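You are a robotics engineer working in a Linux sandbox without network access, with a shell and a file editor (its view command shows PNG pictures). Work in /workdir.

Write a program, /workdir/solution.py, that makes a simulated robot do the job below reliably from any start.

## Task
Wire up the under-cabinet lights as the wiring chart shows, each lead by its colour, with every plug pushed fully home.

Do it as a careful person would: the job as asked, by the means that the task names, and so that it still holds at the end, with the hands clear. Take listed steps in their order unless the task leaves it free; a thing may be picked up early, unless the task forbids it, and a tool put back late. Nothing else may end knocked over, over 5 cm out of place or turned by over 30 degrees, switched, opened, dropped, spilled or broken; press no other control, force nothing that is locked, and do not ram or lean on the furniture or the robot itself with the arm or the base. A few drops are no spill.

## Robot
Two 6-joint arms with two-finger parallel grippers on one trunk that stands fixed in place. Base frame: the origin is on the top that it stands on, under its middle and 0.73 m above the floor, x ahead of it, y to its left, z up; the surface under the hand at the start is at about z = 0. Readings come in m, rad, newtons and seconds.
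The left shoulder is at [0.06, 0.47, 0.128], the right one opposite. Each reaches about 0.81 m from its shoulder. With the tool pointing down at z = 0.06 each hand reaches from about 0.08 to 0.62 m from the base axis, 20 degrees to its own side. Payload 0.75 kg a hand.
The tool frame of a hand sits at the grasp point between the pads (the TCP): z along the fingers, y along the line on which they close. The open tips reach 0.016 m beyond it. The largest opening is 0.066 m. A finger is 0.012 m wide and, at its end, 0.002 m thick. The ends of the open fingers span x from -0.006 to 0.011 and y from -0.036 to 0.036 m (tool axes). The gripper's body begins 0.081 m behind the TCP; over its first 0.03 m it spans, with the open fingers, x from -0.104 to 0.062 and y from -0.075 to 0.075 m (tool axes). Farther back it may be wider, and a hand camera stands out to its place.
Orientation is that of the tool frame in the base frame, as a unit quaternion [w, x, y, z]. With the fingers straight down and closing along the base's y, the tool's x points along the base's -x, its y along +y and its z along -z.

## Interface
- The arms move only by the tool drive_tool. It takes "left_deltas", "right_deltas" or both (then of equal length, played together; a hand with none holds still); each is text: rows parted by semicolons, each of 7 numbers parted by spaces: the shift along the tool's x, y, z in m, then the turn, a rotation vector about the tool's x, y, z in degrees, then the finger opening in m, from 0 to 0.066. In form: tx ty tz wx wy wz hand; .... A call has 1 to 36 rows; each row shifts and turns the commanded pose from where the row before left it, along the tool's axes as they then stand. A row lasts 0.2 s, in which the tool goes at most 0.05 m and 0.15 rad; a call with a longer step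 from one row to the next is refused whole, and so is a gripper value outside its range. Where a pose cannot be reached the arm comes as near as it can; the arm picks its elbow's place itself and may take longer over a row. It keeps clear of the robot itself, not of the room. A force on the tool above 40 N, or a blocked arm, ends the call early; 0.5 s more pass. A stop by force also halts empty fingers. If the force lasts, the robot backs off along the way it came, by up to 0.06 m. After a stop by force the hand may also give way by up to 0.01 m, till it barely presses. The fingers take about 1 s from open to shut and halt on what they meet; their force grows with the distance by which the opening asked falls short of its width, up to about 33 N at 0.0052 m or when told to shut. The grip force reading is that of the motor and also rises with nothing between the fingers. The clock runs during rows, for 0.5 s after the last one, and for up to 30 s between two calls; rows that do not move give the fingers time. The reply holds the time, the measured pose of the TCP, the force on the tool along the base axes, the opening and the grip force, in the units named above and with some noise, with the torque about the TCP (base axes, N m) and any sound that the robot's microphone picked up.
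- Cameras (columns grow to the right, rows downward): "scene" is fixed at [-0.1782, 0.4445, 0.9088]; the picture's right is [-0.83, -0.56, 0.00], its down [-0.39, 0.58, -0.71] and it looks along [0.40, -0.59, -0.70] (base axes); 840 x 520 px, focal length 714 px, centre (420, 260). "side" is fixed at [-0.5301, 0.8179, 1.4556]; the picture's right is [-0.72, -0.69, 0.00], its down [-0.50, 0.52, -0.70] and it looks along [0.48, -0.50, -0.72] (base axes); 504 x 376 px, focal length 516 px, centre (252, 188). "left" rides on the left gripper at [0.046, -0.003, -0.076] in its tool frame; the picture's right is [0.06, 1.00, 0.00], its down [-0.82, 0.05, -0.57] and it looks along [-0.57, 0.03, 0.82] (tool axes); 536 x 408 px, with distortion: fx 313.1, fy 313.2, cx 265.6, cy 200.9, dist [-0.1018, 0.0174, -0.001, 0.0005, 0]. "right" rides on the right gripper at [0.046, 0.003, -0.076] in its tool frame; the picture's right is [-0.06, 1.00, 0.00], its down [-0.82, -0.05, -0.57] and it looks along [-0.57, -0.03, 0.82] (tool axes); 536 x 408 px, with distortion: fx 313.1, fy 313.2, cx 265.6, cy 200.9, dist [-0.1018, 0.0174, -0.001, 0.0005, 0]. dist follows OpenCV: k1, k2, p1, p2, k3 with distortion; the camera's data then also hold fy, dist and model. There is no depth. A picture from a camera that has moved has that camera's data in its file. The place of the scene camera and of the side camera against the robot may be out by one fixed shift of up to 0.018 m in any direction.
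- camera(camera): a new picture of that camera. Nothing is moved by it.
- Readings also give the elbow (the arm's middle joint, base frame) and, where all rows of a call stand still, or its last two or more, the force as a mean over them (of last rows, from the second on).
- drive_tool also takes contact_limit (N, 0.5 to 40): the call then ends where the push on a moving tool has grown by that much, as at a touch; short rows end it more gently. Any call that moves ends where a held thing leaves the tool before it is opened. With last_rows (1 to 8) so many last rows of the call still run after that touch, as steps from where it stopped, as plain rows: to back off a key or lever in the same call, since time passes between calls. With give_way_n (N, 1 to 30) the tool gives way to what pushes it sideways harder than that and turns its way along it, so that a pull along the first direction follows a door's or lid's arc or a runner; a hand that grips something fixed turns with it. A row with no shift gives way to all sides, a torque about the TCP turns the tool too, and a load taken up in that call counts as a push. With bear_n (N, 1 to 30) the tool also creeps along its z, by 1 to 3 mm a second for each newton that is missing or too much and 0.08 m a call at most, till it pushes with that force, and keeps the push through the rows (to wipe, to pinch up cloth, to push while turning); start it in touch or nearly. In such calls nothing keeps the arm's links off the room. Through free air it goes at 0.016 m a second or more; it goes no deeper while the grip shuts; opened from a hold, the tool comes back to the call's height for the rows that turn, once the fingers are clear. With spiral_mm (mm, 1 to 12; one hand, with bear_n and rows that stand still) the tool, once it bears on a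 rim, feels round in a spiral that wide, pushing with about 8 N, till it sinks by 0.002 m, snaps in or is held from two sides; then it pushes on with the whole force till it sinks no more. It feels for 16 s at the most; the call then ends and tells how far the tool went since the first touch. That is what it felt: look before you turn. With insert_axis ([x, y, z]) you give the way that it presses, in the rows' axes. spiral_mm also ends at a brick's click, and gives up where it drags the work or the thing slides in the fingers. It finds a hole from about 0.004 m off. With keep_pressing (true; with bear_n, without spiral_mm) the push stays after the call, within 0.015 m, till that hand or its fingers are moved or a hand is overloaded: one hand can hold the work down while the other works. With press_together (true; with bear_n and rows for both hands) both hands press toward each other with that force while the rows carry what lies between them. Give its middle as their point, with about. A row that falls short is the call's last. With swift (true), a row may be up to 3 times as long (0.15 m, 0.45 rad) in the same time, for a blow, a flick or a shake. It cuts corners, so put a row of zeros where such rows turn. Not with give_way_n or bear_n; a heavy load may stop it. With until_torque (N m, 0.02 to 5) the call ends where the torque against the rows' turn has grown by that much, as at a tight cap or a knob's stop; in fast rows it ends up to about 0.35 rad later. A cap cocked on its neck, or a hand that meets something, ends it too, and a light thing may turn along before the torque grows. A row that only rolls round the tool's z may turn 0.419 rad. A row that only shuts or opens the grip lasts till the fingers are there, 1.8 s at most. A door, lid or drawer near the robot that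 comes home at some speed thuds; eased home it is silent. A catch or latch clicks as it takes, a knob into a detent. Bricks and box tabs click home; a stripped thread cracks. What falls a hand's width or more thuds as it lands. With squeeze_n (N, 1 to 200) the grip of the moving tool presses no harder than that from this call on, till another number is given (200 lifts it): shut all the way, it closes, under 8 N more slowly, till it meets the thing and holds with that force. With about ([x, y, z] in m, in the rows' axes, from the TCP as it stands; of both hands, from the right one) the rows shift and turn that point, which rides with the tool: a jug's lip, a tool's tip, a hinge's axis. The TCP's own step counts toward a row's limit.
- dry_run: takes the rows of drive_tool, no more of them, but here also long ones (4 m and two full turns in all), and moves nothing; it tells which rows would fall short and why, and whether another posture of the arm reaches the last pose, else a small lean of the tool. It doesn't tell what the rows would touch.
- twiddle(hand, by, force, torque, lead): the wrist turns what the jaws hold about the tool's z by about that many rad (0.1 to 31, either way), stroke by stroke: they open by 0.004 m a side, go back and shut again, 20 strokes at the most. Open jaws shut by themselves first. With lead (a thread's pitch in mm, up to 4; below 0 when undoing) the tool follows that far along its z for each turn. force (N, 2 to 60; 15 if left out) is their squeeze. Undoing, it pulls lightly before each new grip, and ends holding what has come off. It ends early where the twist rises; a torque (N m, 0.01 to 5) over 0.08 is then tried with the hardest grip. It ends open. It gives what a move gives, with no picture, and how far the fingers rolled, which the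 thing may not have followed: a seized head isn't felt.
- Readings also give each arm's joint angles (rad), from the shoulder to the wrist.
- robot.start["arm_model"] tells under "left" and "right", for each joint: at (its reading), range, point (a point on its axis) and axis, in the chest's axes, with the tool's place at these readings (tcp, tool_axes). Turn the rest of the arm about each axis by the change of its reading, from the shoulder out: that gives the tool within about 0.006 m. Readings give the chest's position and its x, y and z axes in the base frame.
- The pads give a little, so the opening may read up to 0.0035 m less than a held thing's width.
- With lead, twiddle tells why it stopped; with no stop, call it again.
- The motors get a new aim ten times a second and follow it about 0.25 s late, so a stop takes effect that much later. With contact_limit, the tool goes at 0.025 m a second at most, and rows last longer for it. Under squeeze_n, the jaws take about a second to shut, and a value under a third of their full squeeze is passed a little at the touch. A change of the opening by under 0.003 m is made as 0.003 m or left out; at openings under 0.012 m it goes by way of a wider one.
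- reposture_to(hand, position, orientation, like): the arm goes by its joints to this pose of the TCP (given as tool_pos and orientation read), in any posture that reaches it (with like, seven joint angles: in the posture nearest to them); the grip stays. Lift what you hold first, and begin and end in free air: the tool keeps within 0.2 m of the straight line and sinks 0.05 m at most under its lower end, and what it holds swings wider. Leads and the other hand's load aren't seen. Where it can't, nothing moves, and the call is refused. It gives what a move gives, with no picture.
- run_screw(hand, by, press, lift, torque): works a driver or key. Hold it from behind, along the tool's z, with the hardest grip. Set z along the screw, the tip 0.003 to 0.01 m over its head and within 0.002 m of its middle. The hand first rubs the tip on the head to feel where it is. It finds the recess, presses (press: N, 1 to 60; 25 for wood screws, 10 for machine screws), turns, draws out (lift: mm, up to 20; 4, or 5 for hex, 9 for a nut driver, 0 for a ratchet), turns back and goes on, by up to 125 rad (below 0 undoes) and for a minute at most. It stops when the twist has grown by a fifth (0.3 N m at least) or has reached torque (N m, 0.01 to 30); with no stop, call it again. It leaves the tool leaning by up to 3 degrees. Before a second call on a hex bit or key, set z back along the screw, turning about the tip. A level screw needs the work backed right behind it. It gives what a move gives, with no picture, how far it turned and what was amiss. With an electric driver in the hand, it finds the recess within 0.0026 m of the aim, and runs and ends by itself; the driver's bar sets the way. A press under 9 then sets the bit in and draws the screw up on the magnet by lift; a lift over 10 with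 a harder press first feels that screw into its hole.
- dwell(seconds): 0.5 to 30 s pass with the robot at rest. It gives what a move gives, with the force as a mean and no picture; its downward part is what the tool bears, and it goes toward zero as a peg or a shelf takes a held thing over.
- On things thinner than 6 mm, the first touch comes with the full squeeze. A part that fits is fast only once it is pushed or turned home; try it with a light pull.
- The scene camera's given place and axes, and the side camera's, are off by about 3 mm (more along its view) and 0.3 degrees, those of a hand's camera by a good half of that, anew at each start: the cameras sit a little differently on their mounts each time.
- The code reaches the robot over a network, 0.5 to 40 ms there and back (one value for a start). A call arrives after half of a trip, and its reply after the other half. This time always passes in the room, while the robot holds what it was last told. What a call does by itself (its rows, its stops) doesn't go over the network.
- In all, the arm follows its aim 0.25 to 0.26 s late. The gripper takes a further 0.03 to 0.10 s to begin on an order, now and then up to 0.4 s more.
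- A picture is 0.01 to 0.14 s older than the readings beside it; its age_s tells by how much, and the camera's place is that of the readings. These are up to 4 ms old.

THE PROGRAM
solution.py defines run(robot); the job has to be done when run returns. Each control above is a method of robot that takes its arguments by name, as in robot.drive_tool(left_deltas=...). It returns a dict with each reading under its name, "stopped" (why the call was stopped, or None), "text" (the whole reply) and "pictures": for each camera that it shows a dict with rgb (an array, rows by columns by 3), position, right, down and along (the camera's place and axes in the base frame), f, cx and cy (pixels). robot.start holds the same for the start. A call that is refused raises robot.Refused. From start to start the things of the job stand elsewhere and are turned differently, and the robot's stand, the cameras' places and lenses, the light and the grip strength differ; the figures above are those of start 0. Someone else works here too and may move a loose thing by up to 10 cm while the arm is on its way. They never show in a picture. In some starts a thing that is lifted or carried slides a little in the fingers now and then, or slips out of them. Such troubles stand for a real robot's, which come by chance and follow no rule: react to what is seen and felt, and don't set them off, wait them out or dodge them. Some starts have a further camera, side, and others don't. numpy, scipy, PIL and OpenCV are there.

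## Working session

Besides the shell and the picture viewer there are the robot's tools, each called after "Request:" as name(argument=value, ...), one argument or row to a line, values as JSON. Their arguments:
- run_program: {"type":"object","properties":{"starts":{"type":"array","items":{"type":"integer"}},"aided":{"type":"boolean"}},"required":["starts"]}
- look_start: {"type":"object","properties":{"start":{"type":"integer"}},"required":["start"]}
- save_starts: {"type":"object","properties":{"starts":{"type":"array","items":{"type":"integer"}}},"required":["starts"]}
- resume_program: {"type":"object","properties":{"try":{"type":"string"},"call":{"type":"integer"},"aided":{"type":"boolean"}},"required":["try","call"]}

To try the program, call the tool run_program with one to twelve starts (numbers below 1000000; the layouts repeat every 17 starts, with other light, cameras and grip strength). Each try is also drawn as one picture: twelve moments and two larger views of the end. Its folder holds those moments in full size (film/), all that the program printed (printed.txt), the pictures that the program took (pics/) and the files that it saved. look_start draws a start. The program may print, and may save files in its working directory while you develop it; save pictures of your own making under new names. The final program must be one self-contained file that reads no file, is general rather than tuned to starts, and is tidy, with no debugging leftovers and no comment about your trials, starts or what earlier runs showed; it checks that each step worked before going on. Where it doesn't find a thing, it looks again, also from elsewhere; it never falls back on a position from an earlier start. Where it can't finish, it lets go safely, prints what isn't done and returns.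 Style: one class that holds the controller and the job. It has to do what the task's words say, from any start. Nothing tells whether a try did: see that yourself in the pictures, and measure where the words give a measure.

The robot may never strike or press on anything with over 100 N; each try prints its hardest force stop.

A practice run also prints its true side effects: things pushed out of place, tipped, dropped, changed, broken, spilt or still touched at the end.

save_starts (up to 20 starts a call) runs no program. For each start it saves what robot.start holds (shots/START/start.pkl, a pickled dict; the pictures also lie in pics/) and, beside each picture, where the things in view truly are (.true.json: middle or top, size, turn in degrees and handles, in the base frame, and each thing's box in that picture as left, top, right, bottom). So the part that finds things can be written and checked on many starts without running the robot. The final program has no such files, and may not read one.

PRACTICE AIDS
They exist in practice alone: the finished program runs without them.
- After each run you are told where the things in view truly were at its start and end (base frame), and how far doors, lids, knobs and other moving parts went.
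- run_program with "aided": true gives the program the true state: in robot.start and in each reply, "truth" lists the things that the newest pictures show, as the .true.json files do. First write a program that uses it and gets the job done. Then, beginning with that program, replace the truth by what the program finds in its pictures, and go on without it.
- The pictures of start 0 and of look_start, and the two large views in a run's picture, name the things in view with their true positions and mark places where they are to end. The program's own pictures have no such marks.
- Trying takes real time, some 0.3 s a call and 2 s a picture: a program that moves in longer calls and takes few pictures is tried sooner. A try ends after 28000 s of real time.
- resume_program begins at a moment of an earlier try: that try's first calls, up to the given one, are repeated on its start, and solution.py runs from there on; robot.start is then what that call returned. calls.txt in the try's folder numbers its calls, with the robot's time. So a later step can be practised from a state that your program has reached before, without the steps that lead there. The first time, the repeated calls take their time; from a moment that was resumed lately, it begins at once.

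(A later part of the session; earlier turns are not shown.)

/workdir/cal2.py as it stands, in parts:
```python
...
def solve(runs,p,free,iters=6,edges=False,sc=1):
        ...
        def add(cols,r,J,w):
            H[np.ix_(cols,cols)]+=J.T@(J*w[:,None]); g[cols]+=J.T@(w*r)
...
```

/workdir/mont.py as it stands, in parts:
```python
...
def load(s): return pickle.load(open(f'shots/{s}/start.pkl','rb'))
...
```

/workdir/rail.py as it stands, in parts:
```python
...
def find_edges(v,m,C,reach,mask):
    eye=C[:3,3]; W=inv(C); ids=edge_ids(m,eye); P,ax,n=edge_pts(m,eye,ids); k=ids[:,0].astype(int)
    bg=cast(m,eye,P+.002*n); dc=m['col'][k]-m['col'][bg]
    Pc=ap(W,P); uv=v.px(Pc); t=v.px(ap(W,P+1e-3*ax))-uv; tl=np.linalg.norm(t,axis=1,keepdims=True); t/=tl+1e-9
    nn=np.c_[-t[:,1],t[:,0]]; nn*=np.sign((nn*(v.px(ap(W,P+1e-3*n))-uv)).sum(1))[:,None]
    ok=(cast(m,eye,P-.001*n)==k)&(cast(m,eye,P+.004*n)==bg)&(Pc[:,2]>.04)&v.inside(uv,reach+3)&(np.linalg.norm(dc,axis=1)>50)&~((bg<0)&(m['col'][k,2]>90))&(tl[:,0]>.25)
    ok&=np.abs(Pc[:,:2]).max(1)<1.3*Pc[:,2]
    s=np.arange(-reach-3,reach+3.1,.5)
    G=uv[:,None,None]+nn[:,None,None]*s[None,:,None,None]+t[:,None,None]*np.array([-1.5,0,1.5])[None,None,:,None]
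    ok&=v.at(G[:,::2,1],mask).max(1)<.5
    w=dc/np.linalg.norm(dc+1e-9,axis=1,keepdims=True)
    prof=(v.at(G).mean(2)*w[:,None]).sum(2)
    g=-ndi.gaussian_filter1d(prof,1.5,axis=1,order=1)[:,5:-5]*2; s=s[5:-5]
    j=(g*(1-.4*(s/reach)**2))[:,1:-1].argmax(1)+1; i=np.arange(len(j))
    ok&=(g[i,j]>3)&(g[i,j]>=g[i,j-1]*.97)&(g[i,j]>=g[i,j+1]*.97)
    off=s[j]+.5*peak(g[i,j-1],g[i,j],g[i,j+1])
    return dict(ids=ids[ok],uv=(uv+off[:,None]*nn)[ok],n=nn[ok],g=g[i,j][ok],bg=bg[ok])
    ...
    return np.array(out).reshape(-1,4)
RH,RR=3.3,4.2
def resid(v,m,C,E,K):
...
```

```bash
cd /workdir; sed -i 's/    prof=(v.at(G).mean(2)\*w\[:,None\]).sum(2)/    c=v.at(G,(v.rgb\/255)**GAMMA).mean(2); prof=(c*w[:,None]).sum(2)*255\/GAMMA\/np.maximum(c.mean((1,2)),1e-3)[:,None]**(1-1\/GAMMA)/; s/^RH,RR=3.3,4.2/RH,RR=3.25,4.0\nimport os\nGAMMA=float(os.environ.get("G",1))/' rail.py; for g in 1.6 2.2; do G=$g python3 cal3.py | head -60 | awk 'NR>=3 && NR<=4 || /-\*-|\*-\+|\+\*\+/' | cut -c1-700; done
```

```text
median |r| edge,sock,epi [np.float64(0.233), np.float64(0.032), np.float64(0.14)] [12780, 566, 28627]
{'zr': 10.14, 'xr': -1.14, 'dr': 79.43, 'ry0': -328.54, 'ry1': 365.9, 'zs': 24.55, 'r': 4.54, 's_y0': 234.51, 's_y1': 349.78, 's_d': 60.72, 's_h': 46.5, 'd_y0': 141.8, 'd_y1': 222.13, 'd_d': 55.87, 'd_h': 45.38, 'p_y0': -42.66, 'p_y1': 122.59, 'p_d': 50.93, 'p_h': 44.49, 'l_w': 34.18, 'l_d': 68.95, 'l_h': 45.04, 'l0': -93.19, 'l1': -185.11, 'l2': -277.0, 'k0': 277.0, 'k1': 202.02, 'k2': 162.02, 'k3': 99.95, 'k4': 59.89, 'k5': 19.86, 'k6': -20.19}
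(0, '*-+') 86 med 0.02 mad 0.33 g 8 [0.02, -0.09, 0.15, -0.07]
(0, '+*+') 236 med -0.02 mad 0.34 g 8 [0.12, -0.27, -0.16, 0.24]
(0, '-*-') 3700 med -0.04 mad 0.43 g 5 [-0.01, -0.12, -0.09, 0.08]
(1, '*-+') 184 med 0.29 mad 0.46 g 50 [0.19, 0.22, 0.21, 0.61]
(1, '+*+') 651 med 0.01 mad 0.13 g 39 [0.01, 0.08, 0.03, -0.05]
(1, '-*-') 853 med -0.00 mad 0.10 g 46 [-0.03, 0.08, -0.01, -0.03]
(2, '*-+') 77 med -0.04 mad 0.16 g 73 [-0.03, -0.08, 0.11, -0.11]
(2, '-*-') 661 med -0.04 mad 0.15 g 14 [-0.06, -0.01, -0.02, -0.06]
(3, '*-+') 115 med 0.16 mad 0.25 g 27 [0.15, 0.08, 0.4, 0.11]
(3, '+*+') 797 med 0.03 mad 0.20 g 38 [0.0, 0.03, 0.02, 0.05]
(3, '-*-') 1208 med 0.03 mad 0.11 g 48 [0.0, 0.07, 0.07, -0.01]
(4, '-*-') 380 med 0.60 mad 0.39 g 40 [0.64, 0.48, 0.61, 0.7]
(5, '*-+') 72 med 0.03 mad 0.07 g 74 [0.09, -0.01, 0.01, 0.01]
(5, '-*-') 285 med 0.70 mad 0.42 g 35 [0.94, 0.63, 0.79, 0.74]
(6, '-*-') 241 med 0.58 mad 0.29 g 32 [0.56, 0.58, 0.67, 0.59]
median |r| edge,sock,epi [np.float64(0.233), np.float64(0.031), np.float64(0.141)] [11609, 566, 28627]
{'zr': 10.0, 'xr': -1.55, 'dr': 79.54, 'ry0': -328.7, 'ry1': 365.88, 'zs': 24.47, 'r': 4.46, 's_y0': 234.44, 's_y1': 349.85, 's_d': 60.85, 's_h': 46.38, 'd_y0': 141.76, 'd_y1': 222.14, 'd_d': 55.96, 'd_h': 45.12, 'p_y0': -42.73, 'p_y1': 122.61, 'p_d': 50.96, 'p_h': 44.44, 'l_w': 34.09, 'l_d': 68.92, 'l_h': 44.87, 'l0': -93.19, 'l1': -185.11, 'l2': -277.0, 'k0': 277.0, 'k1': 202.01, 'k2': 162.0, 'k3': 99.93, 'k4': 59.87, 'k5': 19.84, 'k6': -20.2}
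(0, '*-+') 89 med 0.04 mad 0.31 g 7 [-0.0, 0.05, 0.15, -0.13]
(0, '+*+') 198 med -0.03 mad 0.37 g 7 [0.19, -0.37, -0.11, 0.21]
(0, '-*-') 2680 med -0.06 mad 0.50 g 5 [-0.05, -0.11, -0.06, -0.0]
(1, '*-+') 181 med 0.27 mad 0.45 g 48 [0.15, 0.25, 0.25, 0.66]
(1, '+*+') 649 med 0.01 mad 0.14 g 37 [0.01, 0.09, 0.01, -0.05]
(1, '-*-') 848 med -0.01 mad 0.09 g 42 [-0.01, 0.03, -0.04, -0.01]
(2, '*-+') 76 med -0.08 mad 0.15 g 65 [-0.07, -0.08, 0.09, -0.11]
(2, '-*-') 662 med 0.02 mad 0.15 g 15 [0.0, 0.03, 0.02, 0.01]
(3, '*-+') 113 med 0.16 mad 0.26 g 27 [0.07, 0.11, 0.43, 0.12]
(3, '+*+') 803 med 0.03 mad 0.19 g 35 [0.01, 0.0, 0.0, 0.07]
(3, '-*-') 1207 med 0.00 mad 0.10 g 45 [-0.01, 0.0, 0.01, 0.02]
(4, '-*-') 349 med 0.81 mad 0.43 g 39 [0.93, 0.67, 1.04, 0.99]
(5, '*-+') 74 med 0.03 mad 0.08 g 67 [0.08, -0.01, 0.02, -0.03]
(5, '-*-') 278 med 1.05 mad 0.25 g 34 [1.09, 0.88, 1.09, 0.99]
(6, '-*-') 228 med 0.82 mad 0.40 g 31 [0.82, 0.71, 0.9, 0.99]
```

```bash
cd /workdir; G=1 python3 cal3.py >/dev/null; mkdir -p src; cat > src/a_geom.py <<'E'
"""Wire up the under-cabinet lights: five leads, ten plugs, each pushed fully home.

All places are kept in the rail's frame: x runs into the sockets from the devices' front
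faces, y along the rail to the robot's left, z up from the table.  A plug's frame has its
origin in the middle of the plug's body and x toward the pin.
"""
from types import SimpleNamespace as Record

import cv2
import numpy as np
from scipy import ndimage
from scipy.spatial.transform import Rotation

# The wiring chart: lead colour -> its two sockets, the left one first.
CHART = {
    "black": ("supply out", "dimmer in"),
    "white": ("dimmer out", "splitter in"),
    "red": ("splitter A", "range light"),
    "blue": ("splitter B", "sink light"),
    "yellow": ("splitter C", "pantry light"),
}

# The rail and its devices: (low corner, high corner, edge radius, colour).
WOOD, TABLE = (140, 110, 62), (125, 128, 132)
DARK, GREY, WHITE = (22, 22, 24), (95, 100, 110), (200, 200, 200)
RAIL_PARTS = [
    ((-0.0008, -0.3284, 0.0), (0.0793, 0.3658, 0.0104), 0.0003, WOOD),
    ((0.0, 0.2347, 0.0104), (0.0605, 0.3496, 0.0467), 0.0046, DARK),
    ((0.0, 0.1419, 0.0104), (0.0556, 0.2221, 0.0458), 0.0046, GREY),
    ((0.0, -0.0424, 0.0104), (0.0509, 0.1226, 0.0447), 0.0046, DARK),
    ((0.0, -0.1273, 0.0106), (0.0691, -0.0587, 0.0453), 0.0046, WHITE),
    ((0.0, -0.2193, 0.0106), (0.0691, -0.1507, 0.0453), 0.0046, WHITE),
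    ((0.0, -0.3113, 0.0106), (0.0691, -0.2427, 0.0453), 0.0046, WHITE),
]
RAIL = Record(**{key: np.array(values, float)
                 for key, values in zip(("lo", "hi", "radius", "colour"), zip(*RAIL_PARTS))})
SOCKET_HEIGHT, HOLE_RADIUS, RING_RADIUS = 0.0246, 0.00325, 0.004
SOCKETS = {name: np.array([0.0, y, SOCKET_HEIGHT]) for name, y in {
    "supply out": 0.277, "dimmer in": 0.202, "dimmer out": 0.162,
    "splitter in": 0.100, "splitter A": 0.060, "splitter B": 0.020, "splitter C": -0.020,
    "sink light": -0.093, "range light": -0.185, "pantry light": -0.277}.items()}

# A plug: a square body, the pin ahead of it and a conical strain relief behind it.
HALF_LENGTH, HALF_WIDTH, PIN_LENGTH = 0.013, 0.006, 0.010
BODY = Record(lo=-np.array([[HALF_LENGTH, HALF_WIDTH, HALF_WIDTH]]),
              hi=np.array([[HALF_LENGTH, HALF_WIDTH, HALF_WIDTH]]), radius=np.array([0.0015]))
RELIEF = ((-0.013, 0.0042), (-0.023, 0.0028))
TIP = np.array([HALF_LENGTH + PIN_LENGTH, 0.0, 0.0])
# The mix of R, G and B in which a lead stands out.
HUES = {"red": (1, -0.5, -0.5), "blue": (-1, 0, 1), "yellow": (0.5, 0.5, -1),
        "white": (0.1, 0.3, 0.6), "black": (-0.34, -0.33, -0.33)}

# The outline of a finger as the hand's camera sees it (tool axes, y from the pad outward).
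FINGER = np.array([[0.0065, 0, 0.016], [-0.0032, 0, 0.016], [-0.02, 0.002, -0.055],
                   [-0.03, 0.004, -0.075], [-0.03, 0.09, -0.075], [0.0113, 0.09, -0.027],
                   [0.0113, 0.0264, -0.027]])
OPEN = 0.066
JOINTS = [0, 1, 3, 4, 5, 6]


# ---------------------------------------------------------------- poses and kinematics

def pose(rotation=np.eye(3), place=(0, 0, 0)):
    matrix = np.eye(4)
    matrix[:3, :3], matrix[:3, 3] = rotation, place
    return matrix


def turn(axes, angles):
    return Rotation.from_euler(axes, angles, degrees=True).as_matrix()


def nearest_rotation(columns):
    left, _, right = np.linalg.svd(np.column_stack(columns))
    return left @ right


def inv(matrix):
    return pose(matrix[:3, :3].T, -matrix[:3, :3].T @ matrix[:3, 3])


def twist(vector):
    return pose(cv2.Rodrigues(np.array(vector[3:6], float))[0], vector[:3])


def untwist(matrix):
    return np.r_[matrix[:3, 3], Rotation.from_matrix(matrix[:3, :3]).as_rotvec()]


def apply(matrix, points):
    return np.asarray(points) @ matrix[:3, :3].T + matrix[:3, 3]


def shifted(matrix, by):
    return pose(place=by) @ matrix


def unit(vectors):
    return vectors / (np.linalg.norm(vectors, axis=-1, keepdims=True) + 1e-12)


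def heading(matrix):
    """Where a frame's x axis points on the table, in degrees."""
    return np.degrees(np.arctan2(matrix[1, 0], matrix[0, 0]))


def tool_pose(place, yaw=0.0, tilt=0.0):
    """Fingers down, leaning forward by tilt, the whole turned by yaw."""
    return pose(turn("ZY", [yaw, -tilt]) @ np.diag([-1.0, 1.0, -1.0]), place)


def make_chain(model, chest):
    points = np.array(model["point"])[JOINTS] + chest
    chain = Record(at=np.array(model["at"])[JOINTS], range=np.array(model["range"])[JOINTS],
                   axes=unit(np.array(model["axis"])[JOINTS]), points=points,
                   tool=pose(nearest_rotation(model["tool_axes"]), np.array(model["tcp"]) + chest),
                   shoulder=points[1], wrist=points[4])
    chain.upper = np.linalg.norm(points[2] - points[1])
    chain.fore = np.linalg.norm(points[4] - points[2])
    chain.wrist_in_tool = apply(inv(chain.tool), chain.wrist)
    straight = forward(chain, chain.at * [1, 1, 1, 0, 0, 0])
    chain.roll_signs = np.sign([chain.axes[3] @ straight[:3, 2], chain.axes[5] @ chain.tool[:3, 2]])
    return chain


def forward(chain, joints):
    total = np.eye(4)
    for axis, point, angle in zip(chain.axes, chain.points, joints - chain.at):
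        rotation = cv2.Rodrigues(axis * angle)[0]
        total = total @ pose(rotation, point - rotation @ point)
    return total @ chain.tool


def arm_angles(chain, wrist):
    """Azimuth, upper arm's fall and elbow's bend that put the wrist at that place."""
    offset = wrist - chain.shoulder
    span = np.linalg.norm(offset)
    bend = (span ** 2 - chain.upper ** 2 - chain.fore ** 2) / (2 * chain.upper * chain.fore)
    rise = (span ** 2 + chain.upper ** 2 - chain.fore ** 2) / (2 * chain.upper * span)
    return np.array([np.arctan2(offset[1], offset[0]) * np.sign(chain.axes[0, 2]),
                     -np.arcsin(offset[2] / span) - np.arccos(np.clip(rise, -1, 1)),
                     np.arccos(np.clip(bend, -1, 1))])


def backward(chain, tool):
    """The joint angles for a tool pose, with the elbow up and the wrist bent down."""
    joints = np.zeros(6)
    joints[:3] = (chain.at[:3] + arm_angles(chain, apply(tool, chain.wrist_in_tool))
                  - arm_angles(chain, chain.wrist))
    rest = forward(chain, joints)[:3, :3].T @ tool[:3, :3]
    joints[3] = chain.roll_signs[0] * np.arctan2(rest[1, 2], rest[0, 2])
    joints[4] = np.arccos(np.clip(rest[2, 2], -1, 1))
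    joints[5] = chain.roll_signs[1] * np.arctan2(rest[2, 1], -rest[2, 0])
    return joints


def jacobian(function, at, step=1e-5):
    value = function(at)
    return np.column_stack([(function(at + step * e) - value) / step for e in np.eye(len(at))])
E
cat > src/b_vision.py <<'E'


# ---------------------------------------------------------------- pictures

def make_view(picture):
    rgb = picture["rgb"].astype(np.float32)
    return Record(rgb=rgb, hidden=np.zeros(rgb.shape[:2], np.float32),
                  focal=np.array([picture["f"], picture.get("fy", picture["f"])]),
                  centre=np.array([picture["cx"], picture["cy"]]),
                  dist=np.array(picture.get("dist", np.zeros(5)), float),
                  given=pose(nearest_rotation([picture[k] for k in ("right", "down", "along")]),
                             picture["position"]))


def project(view, points):
    """Pixels of points given in the camera's frame."""
    flat = np.clip(points[..., :2] / np.maximum(points[..., 2:], 1e-3), -1.6, 1.6)
    x, y = flat[..., 0], flat[..., 1]
    k1, k2, p1, p2, k3 = view.dist
    r = x * x + y * y
    gain = 1 + r * (k1 + r * (k2 + r * k3))
    bent = np.stack([x * gain + 2 * p1 * x * y + p2 * (r + 2 * x * x),
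                     y * gain + p1 * (r + 2 * y * y) + 2 * p2 * x * y], -1)
    return bent * view.focal + view.centre


def sample(image, pixels):
    flat = pixels.reshape(-1, 2).astype(np.float32)
    padded = np.concatenate([flat, np.zeros((1024 - len(flat) % 1024, 2), np.float32)])
    values = cv2.remap(image, padded.reshape(-1, 1024, 2), None, cv2.INTER_LINEAR,
                       borderMode=cv2.BORDER_REPLICATE)
    return values.reshape((-1,) + image.shape[2:])[:len(flat)].reshape(pixels.shape[:-1] + image.shape[2:])


def visible(view, pixels):
    size = np.array(view.hidden.shape[::-1])
    return ((pixels > 1) & (pixels < size - 2)).all(-1) & (sample(view.hidden, pixels) < 0.5)


def disc(radius):
    return cv2.getStructuringElement(cv2.MORPH_ELLIPSE, (2 * radius + 1, 2 * radius + 1))


def finger_mask(view, mount, opening, margin):
    mask = np.zeros(view.hidden.shape, np.uint8)
    for side in (1, -1):
        corners = (FINGER + [0, opening / 2, 0]) * [1, side, 1]
        outline = np.linspace(corners, np.roll(corners, -1, 0), 8, axis=1).reshape(-1, 3)
        cv2.fillPoly(mask, [project(view, apply(inv(mount), outline)).round().astype(np.int32)], 1)
    return cv2.dilate(mask, disc(margin)).astype(np.float32)


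def first_hit(solid, eye, points):
    """Which of the solid's boxes the rays through the points meet first; -1 for none."""
    rays = points - eye
    rays = np.where(np.abs(rays) < 1e-9, 1e-9, rays)[:, None]
    near, far = (solid.lo - eye) / rays, (solid.hi - eye) / rays
    enter, leave = np.minimum(near, far).max(2), np.maximum(near, far).min(2)
    depth = np.where((enter < leave) & (enter > 0), enter, np.inf)
    return np.where(np.isfinite(depth.min(1)), depth.argmin(1), -1)


def contour(solid, eye, step):
    """Points on the outlines of rounded boxes, with their tangents, normals and box numbers."""
    found = []
    for part, (lo, hi, radius) in enumerate(zip(solid.lo, solid.hi, solid.radius)):
        middle, half = (lo + hi) / 2, (hi - lo) / 2
        for axis in range(3):
            tangent = np.eye(3)[axis]
            count = int(2 * (half[axis] - 0.7 * radius - 0.0003) / step) + 1
            along = (np.arange(count) - (count - 1) / 2) * step
            for signs in ((1, 1), (1, -1), (-1, 1), (-1, -1)):
                outward = np.roll((0,) + signs, axis)
                if (outward * (eye - middle) > half).sum() != 1:
                    continue
                points = middle + outward * (half - radius) + along[:, None] * tangent
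                normals = unit(np.cross(tangent, points - eye))
                normals *= np.sign(normals @ outward)[:, None]
                found.append(np.column_stack([points + radius * normals, np.tile(tangent, (count, 1)),
                                              normals, np.full(count, part)]))
    found = np.concatenate(found)
    return found[:, :3], found[:, 3:6], found[:, 6:9], found[:, 9].astype(int)


def parabola_peak(before, at, after):
    return np.clip(0.5 * (before - after) / np.minimum(before - 2 * at + after, -1e-9), -1, 1)


def match_edges(view, seen, points, tangents, normals, hues, reach, weight):
    """Look along each normal for the fall of its hue.

    Gives rows of (point, pixel found, direction in the picture, weight); the weight is zero
    where an edge that should be in view was not found."""
    local = apply(seen, points)
    pixels = project(view, local)
    along = project(view, apply(seen, points + 1e-3 * tangents)) - pixels
    usable = (np.linalg.norm(along, axis=1) > 0.25) & (local[:, 2] > 0.04)
    along = unit(along)
    across = along[:, ::-1] * [-1, 1]
    outward = project(view, apply(seen, points + 1e-3 * normals)) - pixels
    across *= np.sign((across * outward).sum(1))[:, None]
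    steps = np.arange(-reach - 3, reach + 3.1, 0.5)
    lines = pixels[:, None] + across[:, None] * steps[:, None]
    usable &= visible(view, lines[:, 2:-2:2]).all(1)
    colours = sum(sample(view.rgb, lines + side * along[:, None]) for side in (-1.5, 0, 1.5)) / 3
    profile = (colours * hues[:, None]).sum(2)
    fall = -2 * ndimage.gaussian_filter1d(profile, 1.5, axis=1, order=1)[:, 5:-5]
    steps = steps[5:-5]
    row = np.arange(len(points))
    best = (fall * (1 - 0.4 * (steps / reach) ** 2))[:, 1:-1].argmax(1) + 1
    before, at, after = (fall[row, best + k] for k in (-1, 0, 1))
    good = (at > 2.5) & (at >= 0.97 * np.maximum(before, after))
    offsets = steps[best] + 0.5 * parabola_peak(before, at, after)
    weights = weight * good * np.clip(at / 15, 0, 1)
    return np.column_stack([points, pixels + offsets[:, None] * across, across, weights])[usable]


def match_socket(view, seen, centre, reach):
    """The pixel of an empty socket's middle, or None."""
    pixel = project(view, apply(seen, centre))
    per_mm = project(view, apply(seen, centre + 1e-3 * np.eye(3)[1:])) - pixel
    coarsest = np.linalg.svd(per_mm)[1][1]
    if not visible(view, pixel[None])[0] or coarsest < 0.55:
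        return None
    cell, half = 0.00025, 22
    slack = int(reach / coarsest * 1e-3 / cell) + 3
    y, z = np.meshgrid(*[np.arange(-half - slack, half + slack + 1) * cell] * 2)
    patch = sample(view.rgb, project(view, apply(seen, centre + np.stack([0 * y, y, z], -1)))).mean(2)
    radius = np.hypot(y, z)[slack:-slack, slack:-slack]
    face = RAIL.colour[first_hit(RAIL, centre - [0.1, 0, 0], centre[None])[0]].mean()
    model = np.where(radius < HOLE_RADIUS, 8, np.where(radius < RING_RADIUS, 140, face))
    blur = 0.8e-3 / cell / np.linalg.norm(per_mm, axis=1)[::-1]
    model = ndimage.gaussian_filter(model.astype(np.float32), blur, mode="nearest")
    score = cv2.matchTemplate(patch, model, cv2.TM_CCOEFF_NORMED)
    row, column = np.add(np.unravel_index(score[1:-1, 1:-1].argmax(), (2 * slack - 1,) * 2), 1)
    if score[row, column] < 0.8:
        return None
    offset = np.array([0, column - slack + parabola_peak(*score[row, column - 1:column + 2]),
                       row - slack + parabola_peak(*score[row - 1:row + 2, column])]) * cell
    return project(view, apply(seen, centre + offset))


def match_rail(view, seen, reach, empty):
    """Matches for the outlines of the rail and its devices, and for the empty sockets."""
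    eye = inv(seen)[:3, 3]
    points, tangents, normals, parts = contour(RAIL, eye, 0.005)
    behind = first_hit(RAIL, eye, points + 0.002 * normals)
    contrast = RAIL.colour[parts] - np.vstack([RAIL.colour, TABLE])[behind]
    keep = ((first_hit(RAIL, eye, points - 0.001 * normals) == parts)
            & (first_hit(RAIL, eye, points + 0.004 * normals) == behind)
            & (np.linalg.norm(contrast, axis=1) > 50)
            & ~((behind < 0) & (RAIL.colour[parts, 2] > 90)))
    rows = [match_edges(view, seen, points[keep], tangents[keep], normals[keep],
                        unit(contrast[keep]), min(reach, 8), 0.8 if reach < 8 else 0.05)]
    for name in empty:
        pixel = match_socket(view, seen, SOCKETS[name], reach + 1)
        if pixel is not None:
            rows.append([np.r_[SOCKETS[name], pixel, direction, 15.0] for direction in np.eye(2)])
    return np.concatenate(rows)


def match_plug(view, seen, reach, colour):
    """Matches for the outline of a plug's body and strain relief."""
    eye = inv(seen)[:3, 3]
    points, tangents, normals, _ = contour(BODY, eye, 0.0012)
    _, relief = plug_outlines(view, seen)
    pixels = project(view, apply(seen, points))
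    keep = np.array([cv2.pointPolygonTest(relief, tuple(p), True) < -2 for p in pixels])
    parts = [(points[keep], tangents[keep], normals[keep])]
    (x0, r0), (x1, r1) = RELIEF
    share = np.linspace(0.1, 0.9, 7)[:, None]
    for side in (1, -1):
        normal = side * unit(np.cross([1, 0, 0], eye))
        points = (x0 + share * (x1 - x0)) * np.array([1, 0, 0]) + (r0 + share * (r1 - r0)) * normal
        points = points[first_hit(BODY, eye, points + 0.001 * normal) < 0]
        tangent = unit(np.array([x1 - x0, 0, 0]) + (r1 - r0) * normal)
        parts.append((points, np.tile(tangent, (len(points), 1)), np.tile(normal, (len(points), 1))))
    points, tangents, normals = (np.concatenate(column) for column in zip(*parts))
    hues = np.tile(HUES[colour], (len(points), 1))
    return match_edges(view, seen, points, tangents, normals, hues, reach, 2.0)


def plug_outlines(view, seen):
    """The convex outlines in the picture of a plug's body and of its strain relief."""
    signs = np.array([(x, y, z) for x in (1, -1) for y in (1, -1) for z in (1, -1)])
    body = np.concatenate([signs * (BODY.hi[0] - 0.0008 * (1 - e)) for e in np.eye(3)])
    angles = np.radians(np.arange(0, 360, 30))
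    relief = np.concatenate([np.column_stack([np.full(12, x), r * np.cos(angles), r * np.sin(angles)])
                             for x, r in RELIEF])
    return [cv2.convexHull(project(view, apply(seen, p)).astype(np.float32)) for p in (body, relief)]


def fit(view, model, mean, covariance, matcher, reaches, start=None):
    """Fit a state to a picture, against its prior.

    model(state) is the thing's pose in the camera's frame, and matcher(pose, reach) gives
    the matches near that pose."""
    precision = np.linalg.inv(covariance)
    state = np.array(mean if start is None else start, float)
    for reach in reaches:
        seen = model(state)
        rows = matcher(seen, reach)
        points, pixels, directions, weights = rows[:, :3], rows[:, 3:5], rows[:, 5:7], rows[:, 7]

        def misses(at):
            return ((project(view, apply(at, points)) - pixels) * directions).sum(1)

        slope = (jacobian(lambda v: misses(seen @ twist(v)), np.zeros(6))
                 @ jacobian(lambda s: untwist(inv(seen) @ model(s)), state))
        for scale in (reach / 2, reach / 4, reach / 6, reach / 8):
            miss = misses(model(state))
            weighted = slope.T * weights / (1 + (miss / max(scale, 0.6)) ** 2)
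            information = weighted @ slope + precision
            state = state - np.linalg.solve(information, weighted @ miss + precision @ (state - mean))
    agree = (np.abs(misses(model(state))) < 1.0) & (weights > 0)
    return Record(state=state, covariance=np.linalg.inv(information), rows=rows, agree=agree,
                  share=agree.sum() / max(len(rows), 1), support=weights[agree].sum(),
                  surprise=np.sqrt((state - mean) @ precision @ (state - mean)))


def rail_likeness(view, candidates, blur):
    """How well the picture's colours agree with the rail at each of the candidate poses."""
    seen = candidates[len(candidates) // 2]
    ys = np.arange(-0.36, 0.40, 0.008)
    section = ([(x, 0.0) for x in (-0.02, -0.01, 0.02, 0.05)] + [(0.0, z) for z in (0.005, 0.015, 0.035)]
               + [(x, 0.044) for x in (0.008, 0.02, 0.035)])
    points = np.array([(x, y, z) for x, z in section for y in ys])
    parts = first_hit(RAIL, inv(seen)[:3, 3], points)
    local = apply(seen, points)
    keep = ((parts >= 0) | (points[:, 0] < 0)) & (np.abs(local[:, :2]).max(1) < 1.1 * local[:, 2])
    keep = np.random.default_rng(0).permutation(np.flatnonzero(keep))[:400]
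    mix = np.array([[0.33, 2.5], [0.33, 0.0], [0.33, -2.5]], np.float32)
    expected = np.vstack([RAIL.colour, TABLE])[parts[keep]] @ mix
    image = cv2.GaussianBlur(view.rgb, (0, 0), blur) @ mix
    scores = []
    for batch in np.array_split(candidates, len(candidates) // 2000 + 1):
        pixels = project(view, points[keep] @ batch[:, :3, :3].transpose(0, 2, 1) + batch[:, None, :3, 3])
        weight = visible(view, pixels)[..., None]
        count = weight.sum(1, keepdims=True) + 1e-6
        a, b = ((v - (v * weight).sum(1, keepdims=True) / count) * weight
                for v in (sample(image, pixels), expected))
        score = (a * b).sum((1, 2)) / np.sqrt((a * a).sum((1, 2)) * (b * b).sum((1, 2)) + 1e-6)
        scores.append(score * np.minimum(count[:, 0, 0] / (0.5 * len(keep) + 1), 1))
    return np.concatenate(scores)


def search_rail(view, candidates_at, middle, span, counts, blur):
    """A coarse-to-fine grid search for the rail over three numbers."""
    span = np.array(span, float)
    for _ in range(3):
        axes = [m + np.linspace(-s, s, n) for m, s, n in zip(middle, span, counts)]
        grid = np.stack(np.meshgrid(*axes), -1).reshape(-1, 3)
        scores = rail_likeness(view, candidates_at(grid), blur)
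        middle = grid[scores.argmax()]
        span, counts, blur = 3 * span / (np.array(counts) - 1), (7, 7, 7), max(blur / 2, 1)
    return candidates_at(middle[None])[0], scores.max()


def poses(rotations, places):
    matrices = np.tile(np.eye(4), (len(rotations), 1, 1))
    matrices[:, :3, :3], matrices[:, :3, 3] = rotations, places
    return matrices


def find_rail_on_table(view):
    """The rail's pose in the base frame, roughly, from a fixed camera."""
    def candidates_at(grid):
        return inv(view.given) @ poses(turn("z", grid[:, 2:]), grid * [1, 1, 0])

    seen, score = search_rail(view, candidates_at, (0.45, 0.0, 0.0), (0.24, 0.42, 20), (33, 43, 11), 4)
    return view.given @ seen, score


def aim_at_rail(view, seen, span):
    """The rail's pose in a hand's camera, allowing for an error in the camera's aim."""
    def candidates_at(grid):
        return poses(Rotation.from_rotvec(grid, degrees=True).as_matrix(), 0) @ seen

    return search_rail(view, candidates_at, (0, 0, 0), (span,) * 3, (15, 15, 9), 3)
E
cat > t1.py <<'E'
import pickle,time,sys
exec(open('src/a_geom.py').read()+open('src/b_vision.py').read())
np.set_printoptions(precision=4,suppress=True,linewidth=160)
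for s in range(17):
    d=pickle.load(open(f'shots/{s}/start.pkl','rb')); t=time.time(); out=[]
    for c in('scene','side'):
        R,sc=find_rail_on_table(make_view(d['pictures'][c])); out+=[R[:2,3],round(heading(R),1),round(sc,2)]
    e=0
    for h in('left','right'):
        ch=make_chain(d['arm_model'][h],np.array(d['chest position']))
        for q in np.random.default_rng(0).uniform([-1,-.3,.5,-2,.3,-2.5],[1,.9,2.5,2,1.8,2.5],(10,6)):
            e=max(e,np.abs(backward(ch,forward(ch,q))-q).max())
    print(s,*out,'ik err %.4f'%e,'%.1fs'%(time.time()-t))
E
python3 t1.py
```

```text
0 [ 0.4725 -0.245 ] 0.0 0.77 [ 0.4762 -0.245 ] 0.0 0.7 ik err 0.0031 3.0s
1 [ 0.465 -0.245] -0.0 0.71 [ 0.4575 -0.24  ] 0.0 0.73 ik err 0.0030 2.6s
2 [ 0.4725 -0.235 ] -0.0 0.74 [ 0.4613 -0.245 ] 1.0 0.7 ik err 0.0032 2.4s
3 [ 0.45  -0.195] 0.0 0.75 [ 0.4387 -0.19  ] 1.0 0.72 ik err 0.0026 3.0s
4 [ 0.4613 -0.24  ] -0.0 0.72 [ 0.4762 -0.255 ] 1.0 0.61 ik err 0.0033 2.4s
5 [ 0.4688 -0.215 ] 0.0 0.68 [ 0.465 -0.24 ] -0.0 0.7 ik err 0.0026 2.3s
6 [ 0.465 -0.2  ] 0.0 0.77 [ 0.4725 -0.195 ] -0.0 0.64 ik err 0.0029 2.2s
7 [ 0.4688 -0.24  ] 0.0 0.73 [ 0.4725 -0.24  ] 0.0 0.67 ik err 0.0028 2.2s
8 [ 0.4687 -0.245 ] 0.0 0.7 [ 0.4575 -0.24  ] -0.0 0.59 ik err 0.0031 2.3s
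9 [ 0.4762 -0.24  ] 1.0 0.71 [ 0.4575 -0.245 ] -1.0 0.66 ik err 0.0026 2.4s
10 [ 0.4612 -0.245 ] 0.0 0.76 [ 0.4687 -0.255 ] 1.0 0.65 ik err 0.0028 2.3s
11 [0.6675 0.405 ] -13.0 0.46 [ 0.48 -0.26] 1.0 0.67 ik err 0.0032 2.3s
12 [ 0.4688 -0.24  ] 0.0 0.76 [ 0.48  -0.245] -0.0 0.68 ik err 0.0036 2.2s
13 [ 0.4612 -0.24  ] 0.0 0.67 [ 0.45  -0.245] 1.0 0.68 ik err 0.0027 2.2s
14 [ 0.4575 -0.235 ] -0.0 0.69 [ 0.4687 -0.26  ] 1.0 0.66 ik err 0.0034 2.2s
15 [ 0.4837 -0.25  ] 0.0 0.69 [0.57 0.23] -1.0 0.51 ik err 0.0031 2.4s
16 [ 0.4613 -0.19  ] -0.0 0.65 [0.7012 0.145 ] -8.0 0.52 ik err 0.0029 2.4s
```

```bash
cd /workdir && ls && cat src/a_geom.py
```

```text
ba.pkl
ba2.pkl
cal1.py
cal2.py
cal3.py
explib.py
g0.py
k1.py
k2.py
k3.py
kin.py
m2.py
mont.py
params.pkl
params2.pkl
pics
poses.pkl
rail.py
runs
shots
solution.py
src
start0
t1.py
v
vis.py
vw.py
z.py
"""Wire up the under-cabinet lights: five leads, ten plugs, each pushed fully home.

All places are kept in the rail's frame: x runs into the sockets from the devices' front
faces, y along the rail to the robot's left, z up from the table.  A plug's frame has its
origin in the middle of the plug's body and x toward the pin.
"""
from types import SimpleNamespace as Record

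import cv2
import numpy as np
from scipy import ndimage
from scipy.spatial.transform import Rotation

# The wiring chart: lead colour -> its two sockets, the left one first.
CHART = {
    "black": ("supply out", "dimmer in"),
    "white": ("dimmer out", "splitter in"),
    "red": ("splitter A", "range light"),
    "blue": ("splitter B", "sink light"),
    "yellow": ("splitter C", "pantry light"),
}

# The rail and its devices: (low corner, high corner, edge radius, colour).
WOOD, TABLE = (140, 110, 62), (125, 128, 132)
DARK, GREY, WHITE = (22, 22, 24), (95, 100, 110), (200, 200, 200)
RAIL_PARTS = [
    ((-0.0008, -0.3284, 0.0), (0.0793, 0.3658, 0.0104), 0.0003, WOOD),
    ((0.0, 0.2347, 0.0104), (0.0605, 0.3496, 0.0467), 0.0046, DARK),
    ((0.0, 0.1419, 0.0104), (0.0556, 0.2221, 0.0458), 0.0046, GREY),
    ((0.0, -0.0424, 0.0104), (0.0509, 0.1226, 0.0447), 0.0046, DARK),
    ((0.0, -0.1273, 0.0106), (0.0691, -0.0587, 0.0453), 0.0046, WHITE),
    ((0.0, -0.2193, 0.0106), (0.0691, -0.1507, 0.0453), 0.0046, WHITE),
    ((0.0, -0.3113, 0.0106), (0.0691, -0.2427, 0.0453), 0.0046, WHITE),
]
RAIL = Record(**{key: np.array(values, float)
                 for key, values in zip(("lo", "hi", "radius", "colour"), zip(*RAIL_PARTS))})
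SOCKET_HEIGHT, HOLE_RADIUS, RING_RADIUS = 0.0246, 0.00325, 0.004
SOCKETS = {name: np.array([0.0, y, SOCKET_HEIGHT]) for name, y in {
    "supply out": 0.277, "dimmer in": 0.202, "dimmer out": 0.162,
    "splitter in": 0.100, "splitter A": 0.060, "splitter B": 0.020, "splitter C": -0.020,
    "sink light": -0.093, "range light": -0.185, "pantry light": -0.277}.items()}

# A plug: a square body, the pin ahead of it and a conical strain relief behind it.
HALF_LENGTH, HALF_WIDTH, PIN_LENGTH = 0.013, 0.006, 0.010
BODY = Record(lo=-np.array([[HALF_LENGTH, HALF_WIDTH, HALF_WIDTH]]),
              hi=np.array([[HALF_LENGTH, HALF_WIDTH, HALF_WIDTH]]), radius=np.array([0.0015]))
RELIEF = ((-0.013, 0.0042), (-0.023, 0.0028))
TIP = np.array([HALF_LENGTH + PIN_LENGTH, 0.0, 0.0])
# The mix of R, G and B in which a lead stands out.
HUES = {"red": (1, -0.5, -0.5), "blue": (-1, 0, 1), "yellow": (0.5, 0.5, -1),
        "white": (0.1, 0.3, 0.6), "black": (-0.34, -0.33, -0.33)}

# The outline of a finger as the hand's camera sees it (tool axes, y from the pad outward).
FINGER = np.array([[0.0065, 0, 0.016], [-0.0032, 0, 0.016], [-0.02, 0.002, -0.055],
                   [-0.03, 0.004, -0.075], [-0.03, 0.09, -0.075], [0.0113, 0.09, -0.027],
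                   [0.0113, 0.0264, -0.027]])
OPEN = 0.066
JOINTS = [0, 1, 3, 4, 5, 6]


# ---------------------------------------------------------------- poses and kinematics

def pose(rotation=np.eye(3), place=(0, 0, 0)):
    matrix = np.eye(4)
    matrix[:3, :3], matrix[:3, 3] = rotation, place
    return matrix


def turn(axes, angles):
    return Rotation.from_euler(axes, angles, degrees=True).as_matrix()


def nearest_rotation(columns):
    left, _, right = np.linalg.svd(np.column_stack(columns))
    return left @ right


def inv(matrix):
    return pose(matrix[:3, :3].T, -matrix[:3, :3].T @ matrix[:3, 3])


def twist(vector):
    return pose(cv2.Rodrigues(np.array(vector[3:6], float))[0], vector[:3])


def untwist(matrix):
    return np.r_[matrix[:3, 3], Rotation.from_matrix(matrix[:3, :3]).as_rotvec()]


def apply(matrix, points):
    return np.asarray(points) @ matrix[:3, :3].T + matrix[:3, 3]


def shifted(matrix, by):
    return pose(place=by) @ matrix


def unit(vectors):
    return vectors / (np.linalg.norm(vectors, axis=-1, keepdims=True) + 1e-12)


def heading(matrix):
    """Where a frame's x axis points on the table, in degrees."""
    return np.degrees(np.arctan2(matrix[1, 0], matrix[0, 0]))


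def tool_pose(place, yaw=0.0, tilt=0.0):
    """Fingers down, leaning forward by tilt, the whole turned by yaw."""
    return pose(turn("ZY", [yaw, -tilt]) @ np.diag([-1.0, 1.0, -1.0]), place)


def make_chain(model, chest):
    points = np.array(model["point"])[JOINTS] + chest
    chain = Record(at=np.array(model["at"])[JOINTS], range=np.array(model["range"])[JOINTS],
                   axes=unit(np.array(model["axis"])[JOINTS]), points=points,
                   tool=pose(nearest_rotation(model["tool_axes"]), np.array(model["tcp"]) + chest),
                   shoulder=points[1], wrist=points[4])
    chain.upper = np.linalg.norm(points[2] - points[1])
    chain.fore = np.linalg.norm(points[4] - points[2])
    chain.wrist_in_tool = apply(inv(chain.tool), chain.wrist)
    straight = forward(chain, chain.at * [1, 1, 1, 0, 0, 0])
    chain.roll_signs = np.sign([chain.axes[3] @ straight[:3, 2], chain.axes[5] @ chain.tool[:3, 2]])
    return chain


def forward(chain, joints):
    total = np.eye(4)
    for axis, point, angle in zip(chain.axes, chain.points, joints - chain.at):
        rotation = cv2.Rodrigues(axis * angle)[0]
        total = total @ pose(rotation, point - rotation @ point)
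    return total @ chain.tool


def arm_angles(chain, wrist):
    """Azimuth, upper arm's fall and elbow's bend that put the wrist at that place."""
    offset = wrist - chain.shoulder
    span = np.linalg.norm(offset)
    bend = (span ** 2 - chain.upper ** 2 - chain.fore ** 2) / (2 * chain.upper * chain.fore)
    rise = (span ** 2 + chain.upper ** 2 - chain.fore ** 2) / (2 * chain.upper * span)
    return np.array([np.arctan2(offset[1], offset[0]) * np.sign(chain.axes[0, 2]),
                     -np.arcsin(offset[2] / span) - np.arccos(np.clip(rise, -1, 1)),
                     np.arccos(np.clip(bend, -1, 1))])


def backward(chain, tool):
    """The joint angles for a tool pose, with the elbow up and the wrist bent down."""
    joints = np.zeros(6)
    joints[:3] = (chain.at[:3] + arm_angles(chain, apply(tool, chain.wrist_in_tool))
                  - arm_angles(chain, chain.wrist))
    rest = forward(chain, joints)[:3, :3].T @ tool[:3, :3]
    joints[3] = chain.roll_signs[0] * np.arctan2(rest[1, 2], rest[0, 2])
    joints[4] = np.arccos(np.clip(rest[2, 2], -1, 1))
    joints[5] = chain.roll_signs[1] * np.arctan2(rest[2, 1], -rest[2, 0])
    return joints


def jacobian(function, at, step=1e-5):
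    value = function(at)
    return np.column_stack([(function(at + step * e) - value) / step for e in np.eye(len(at))])
```

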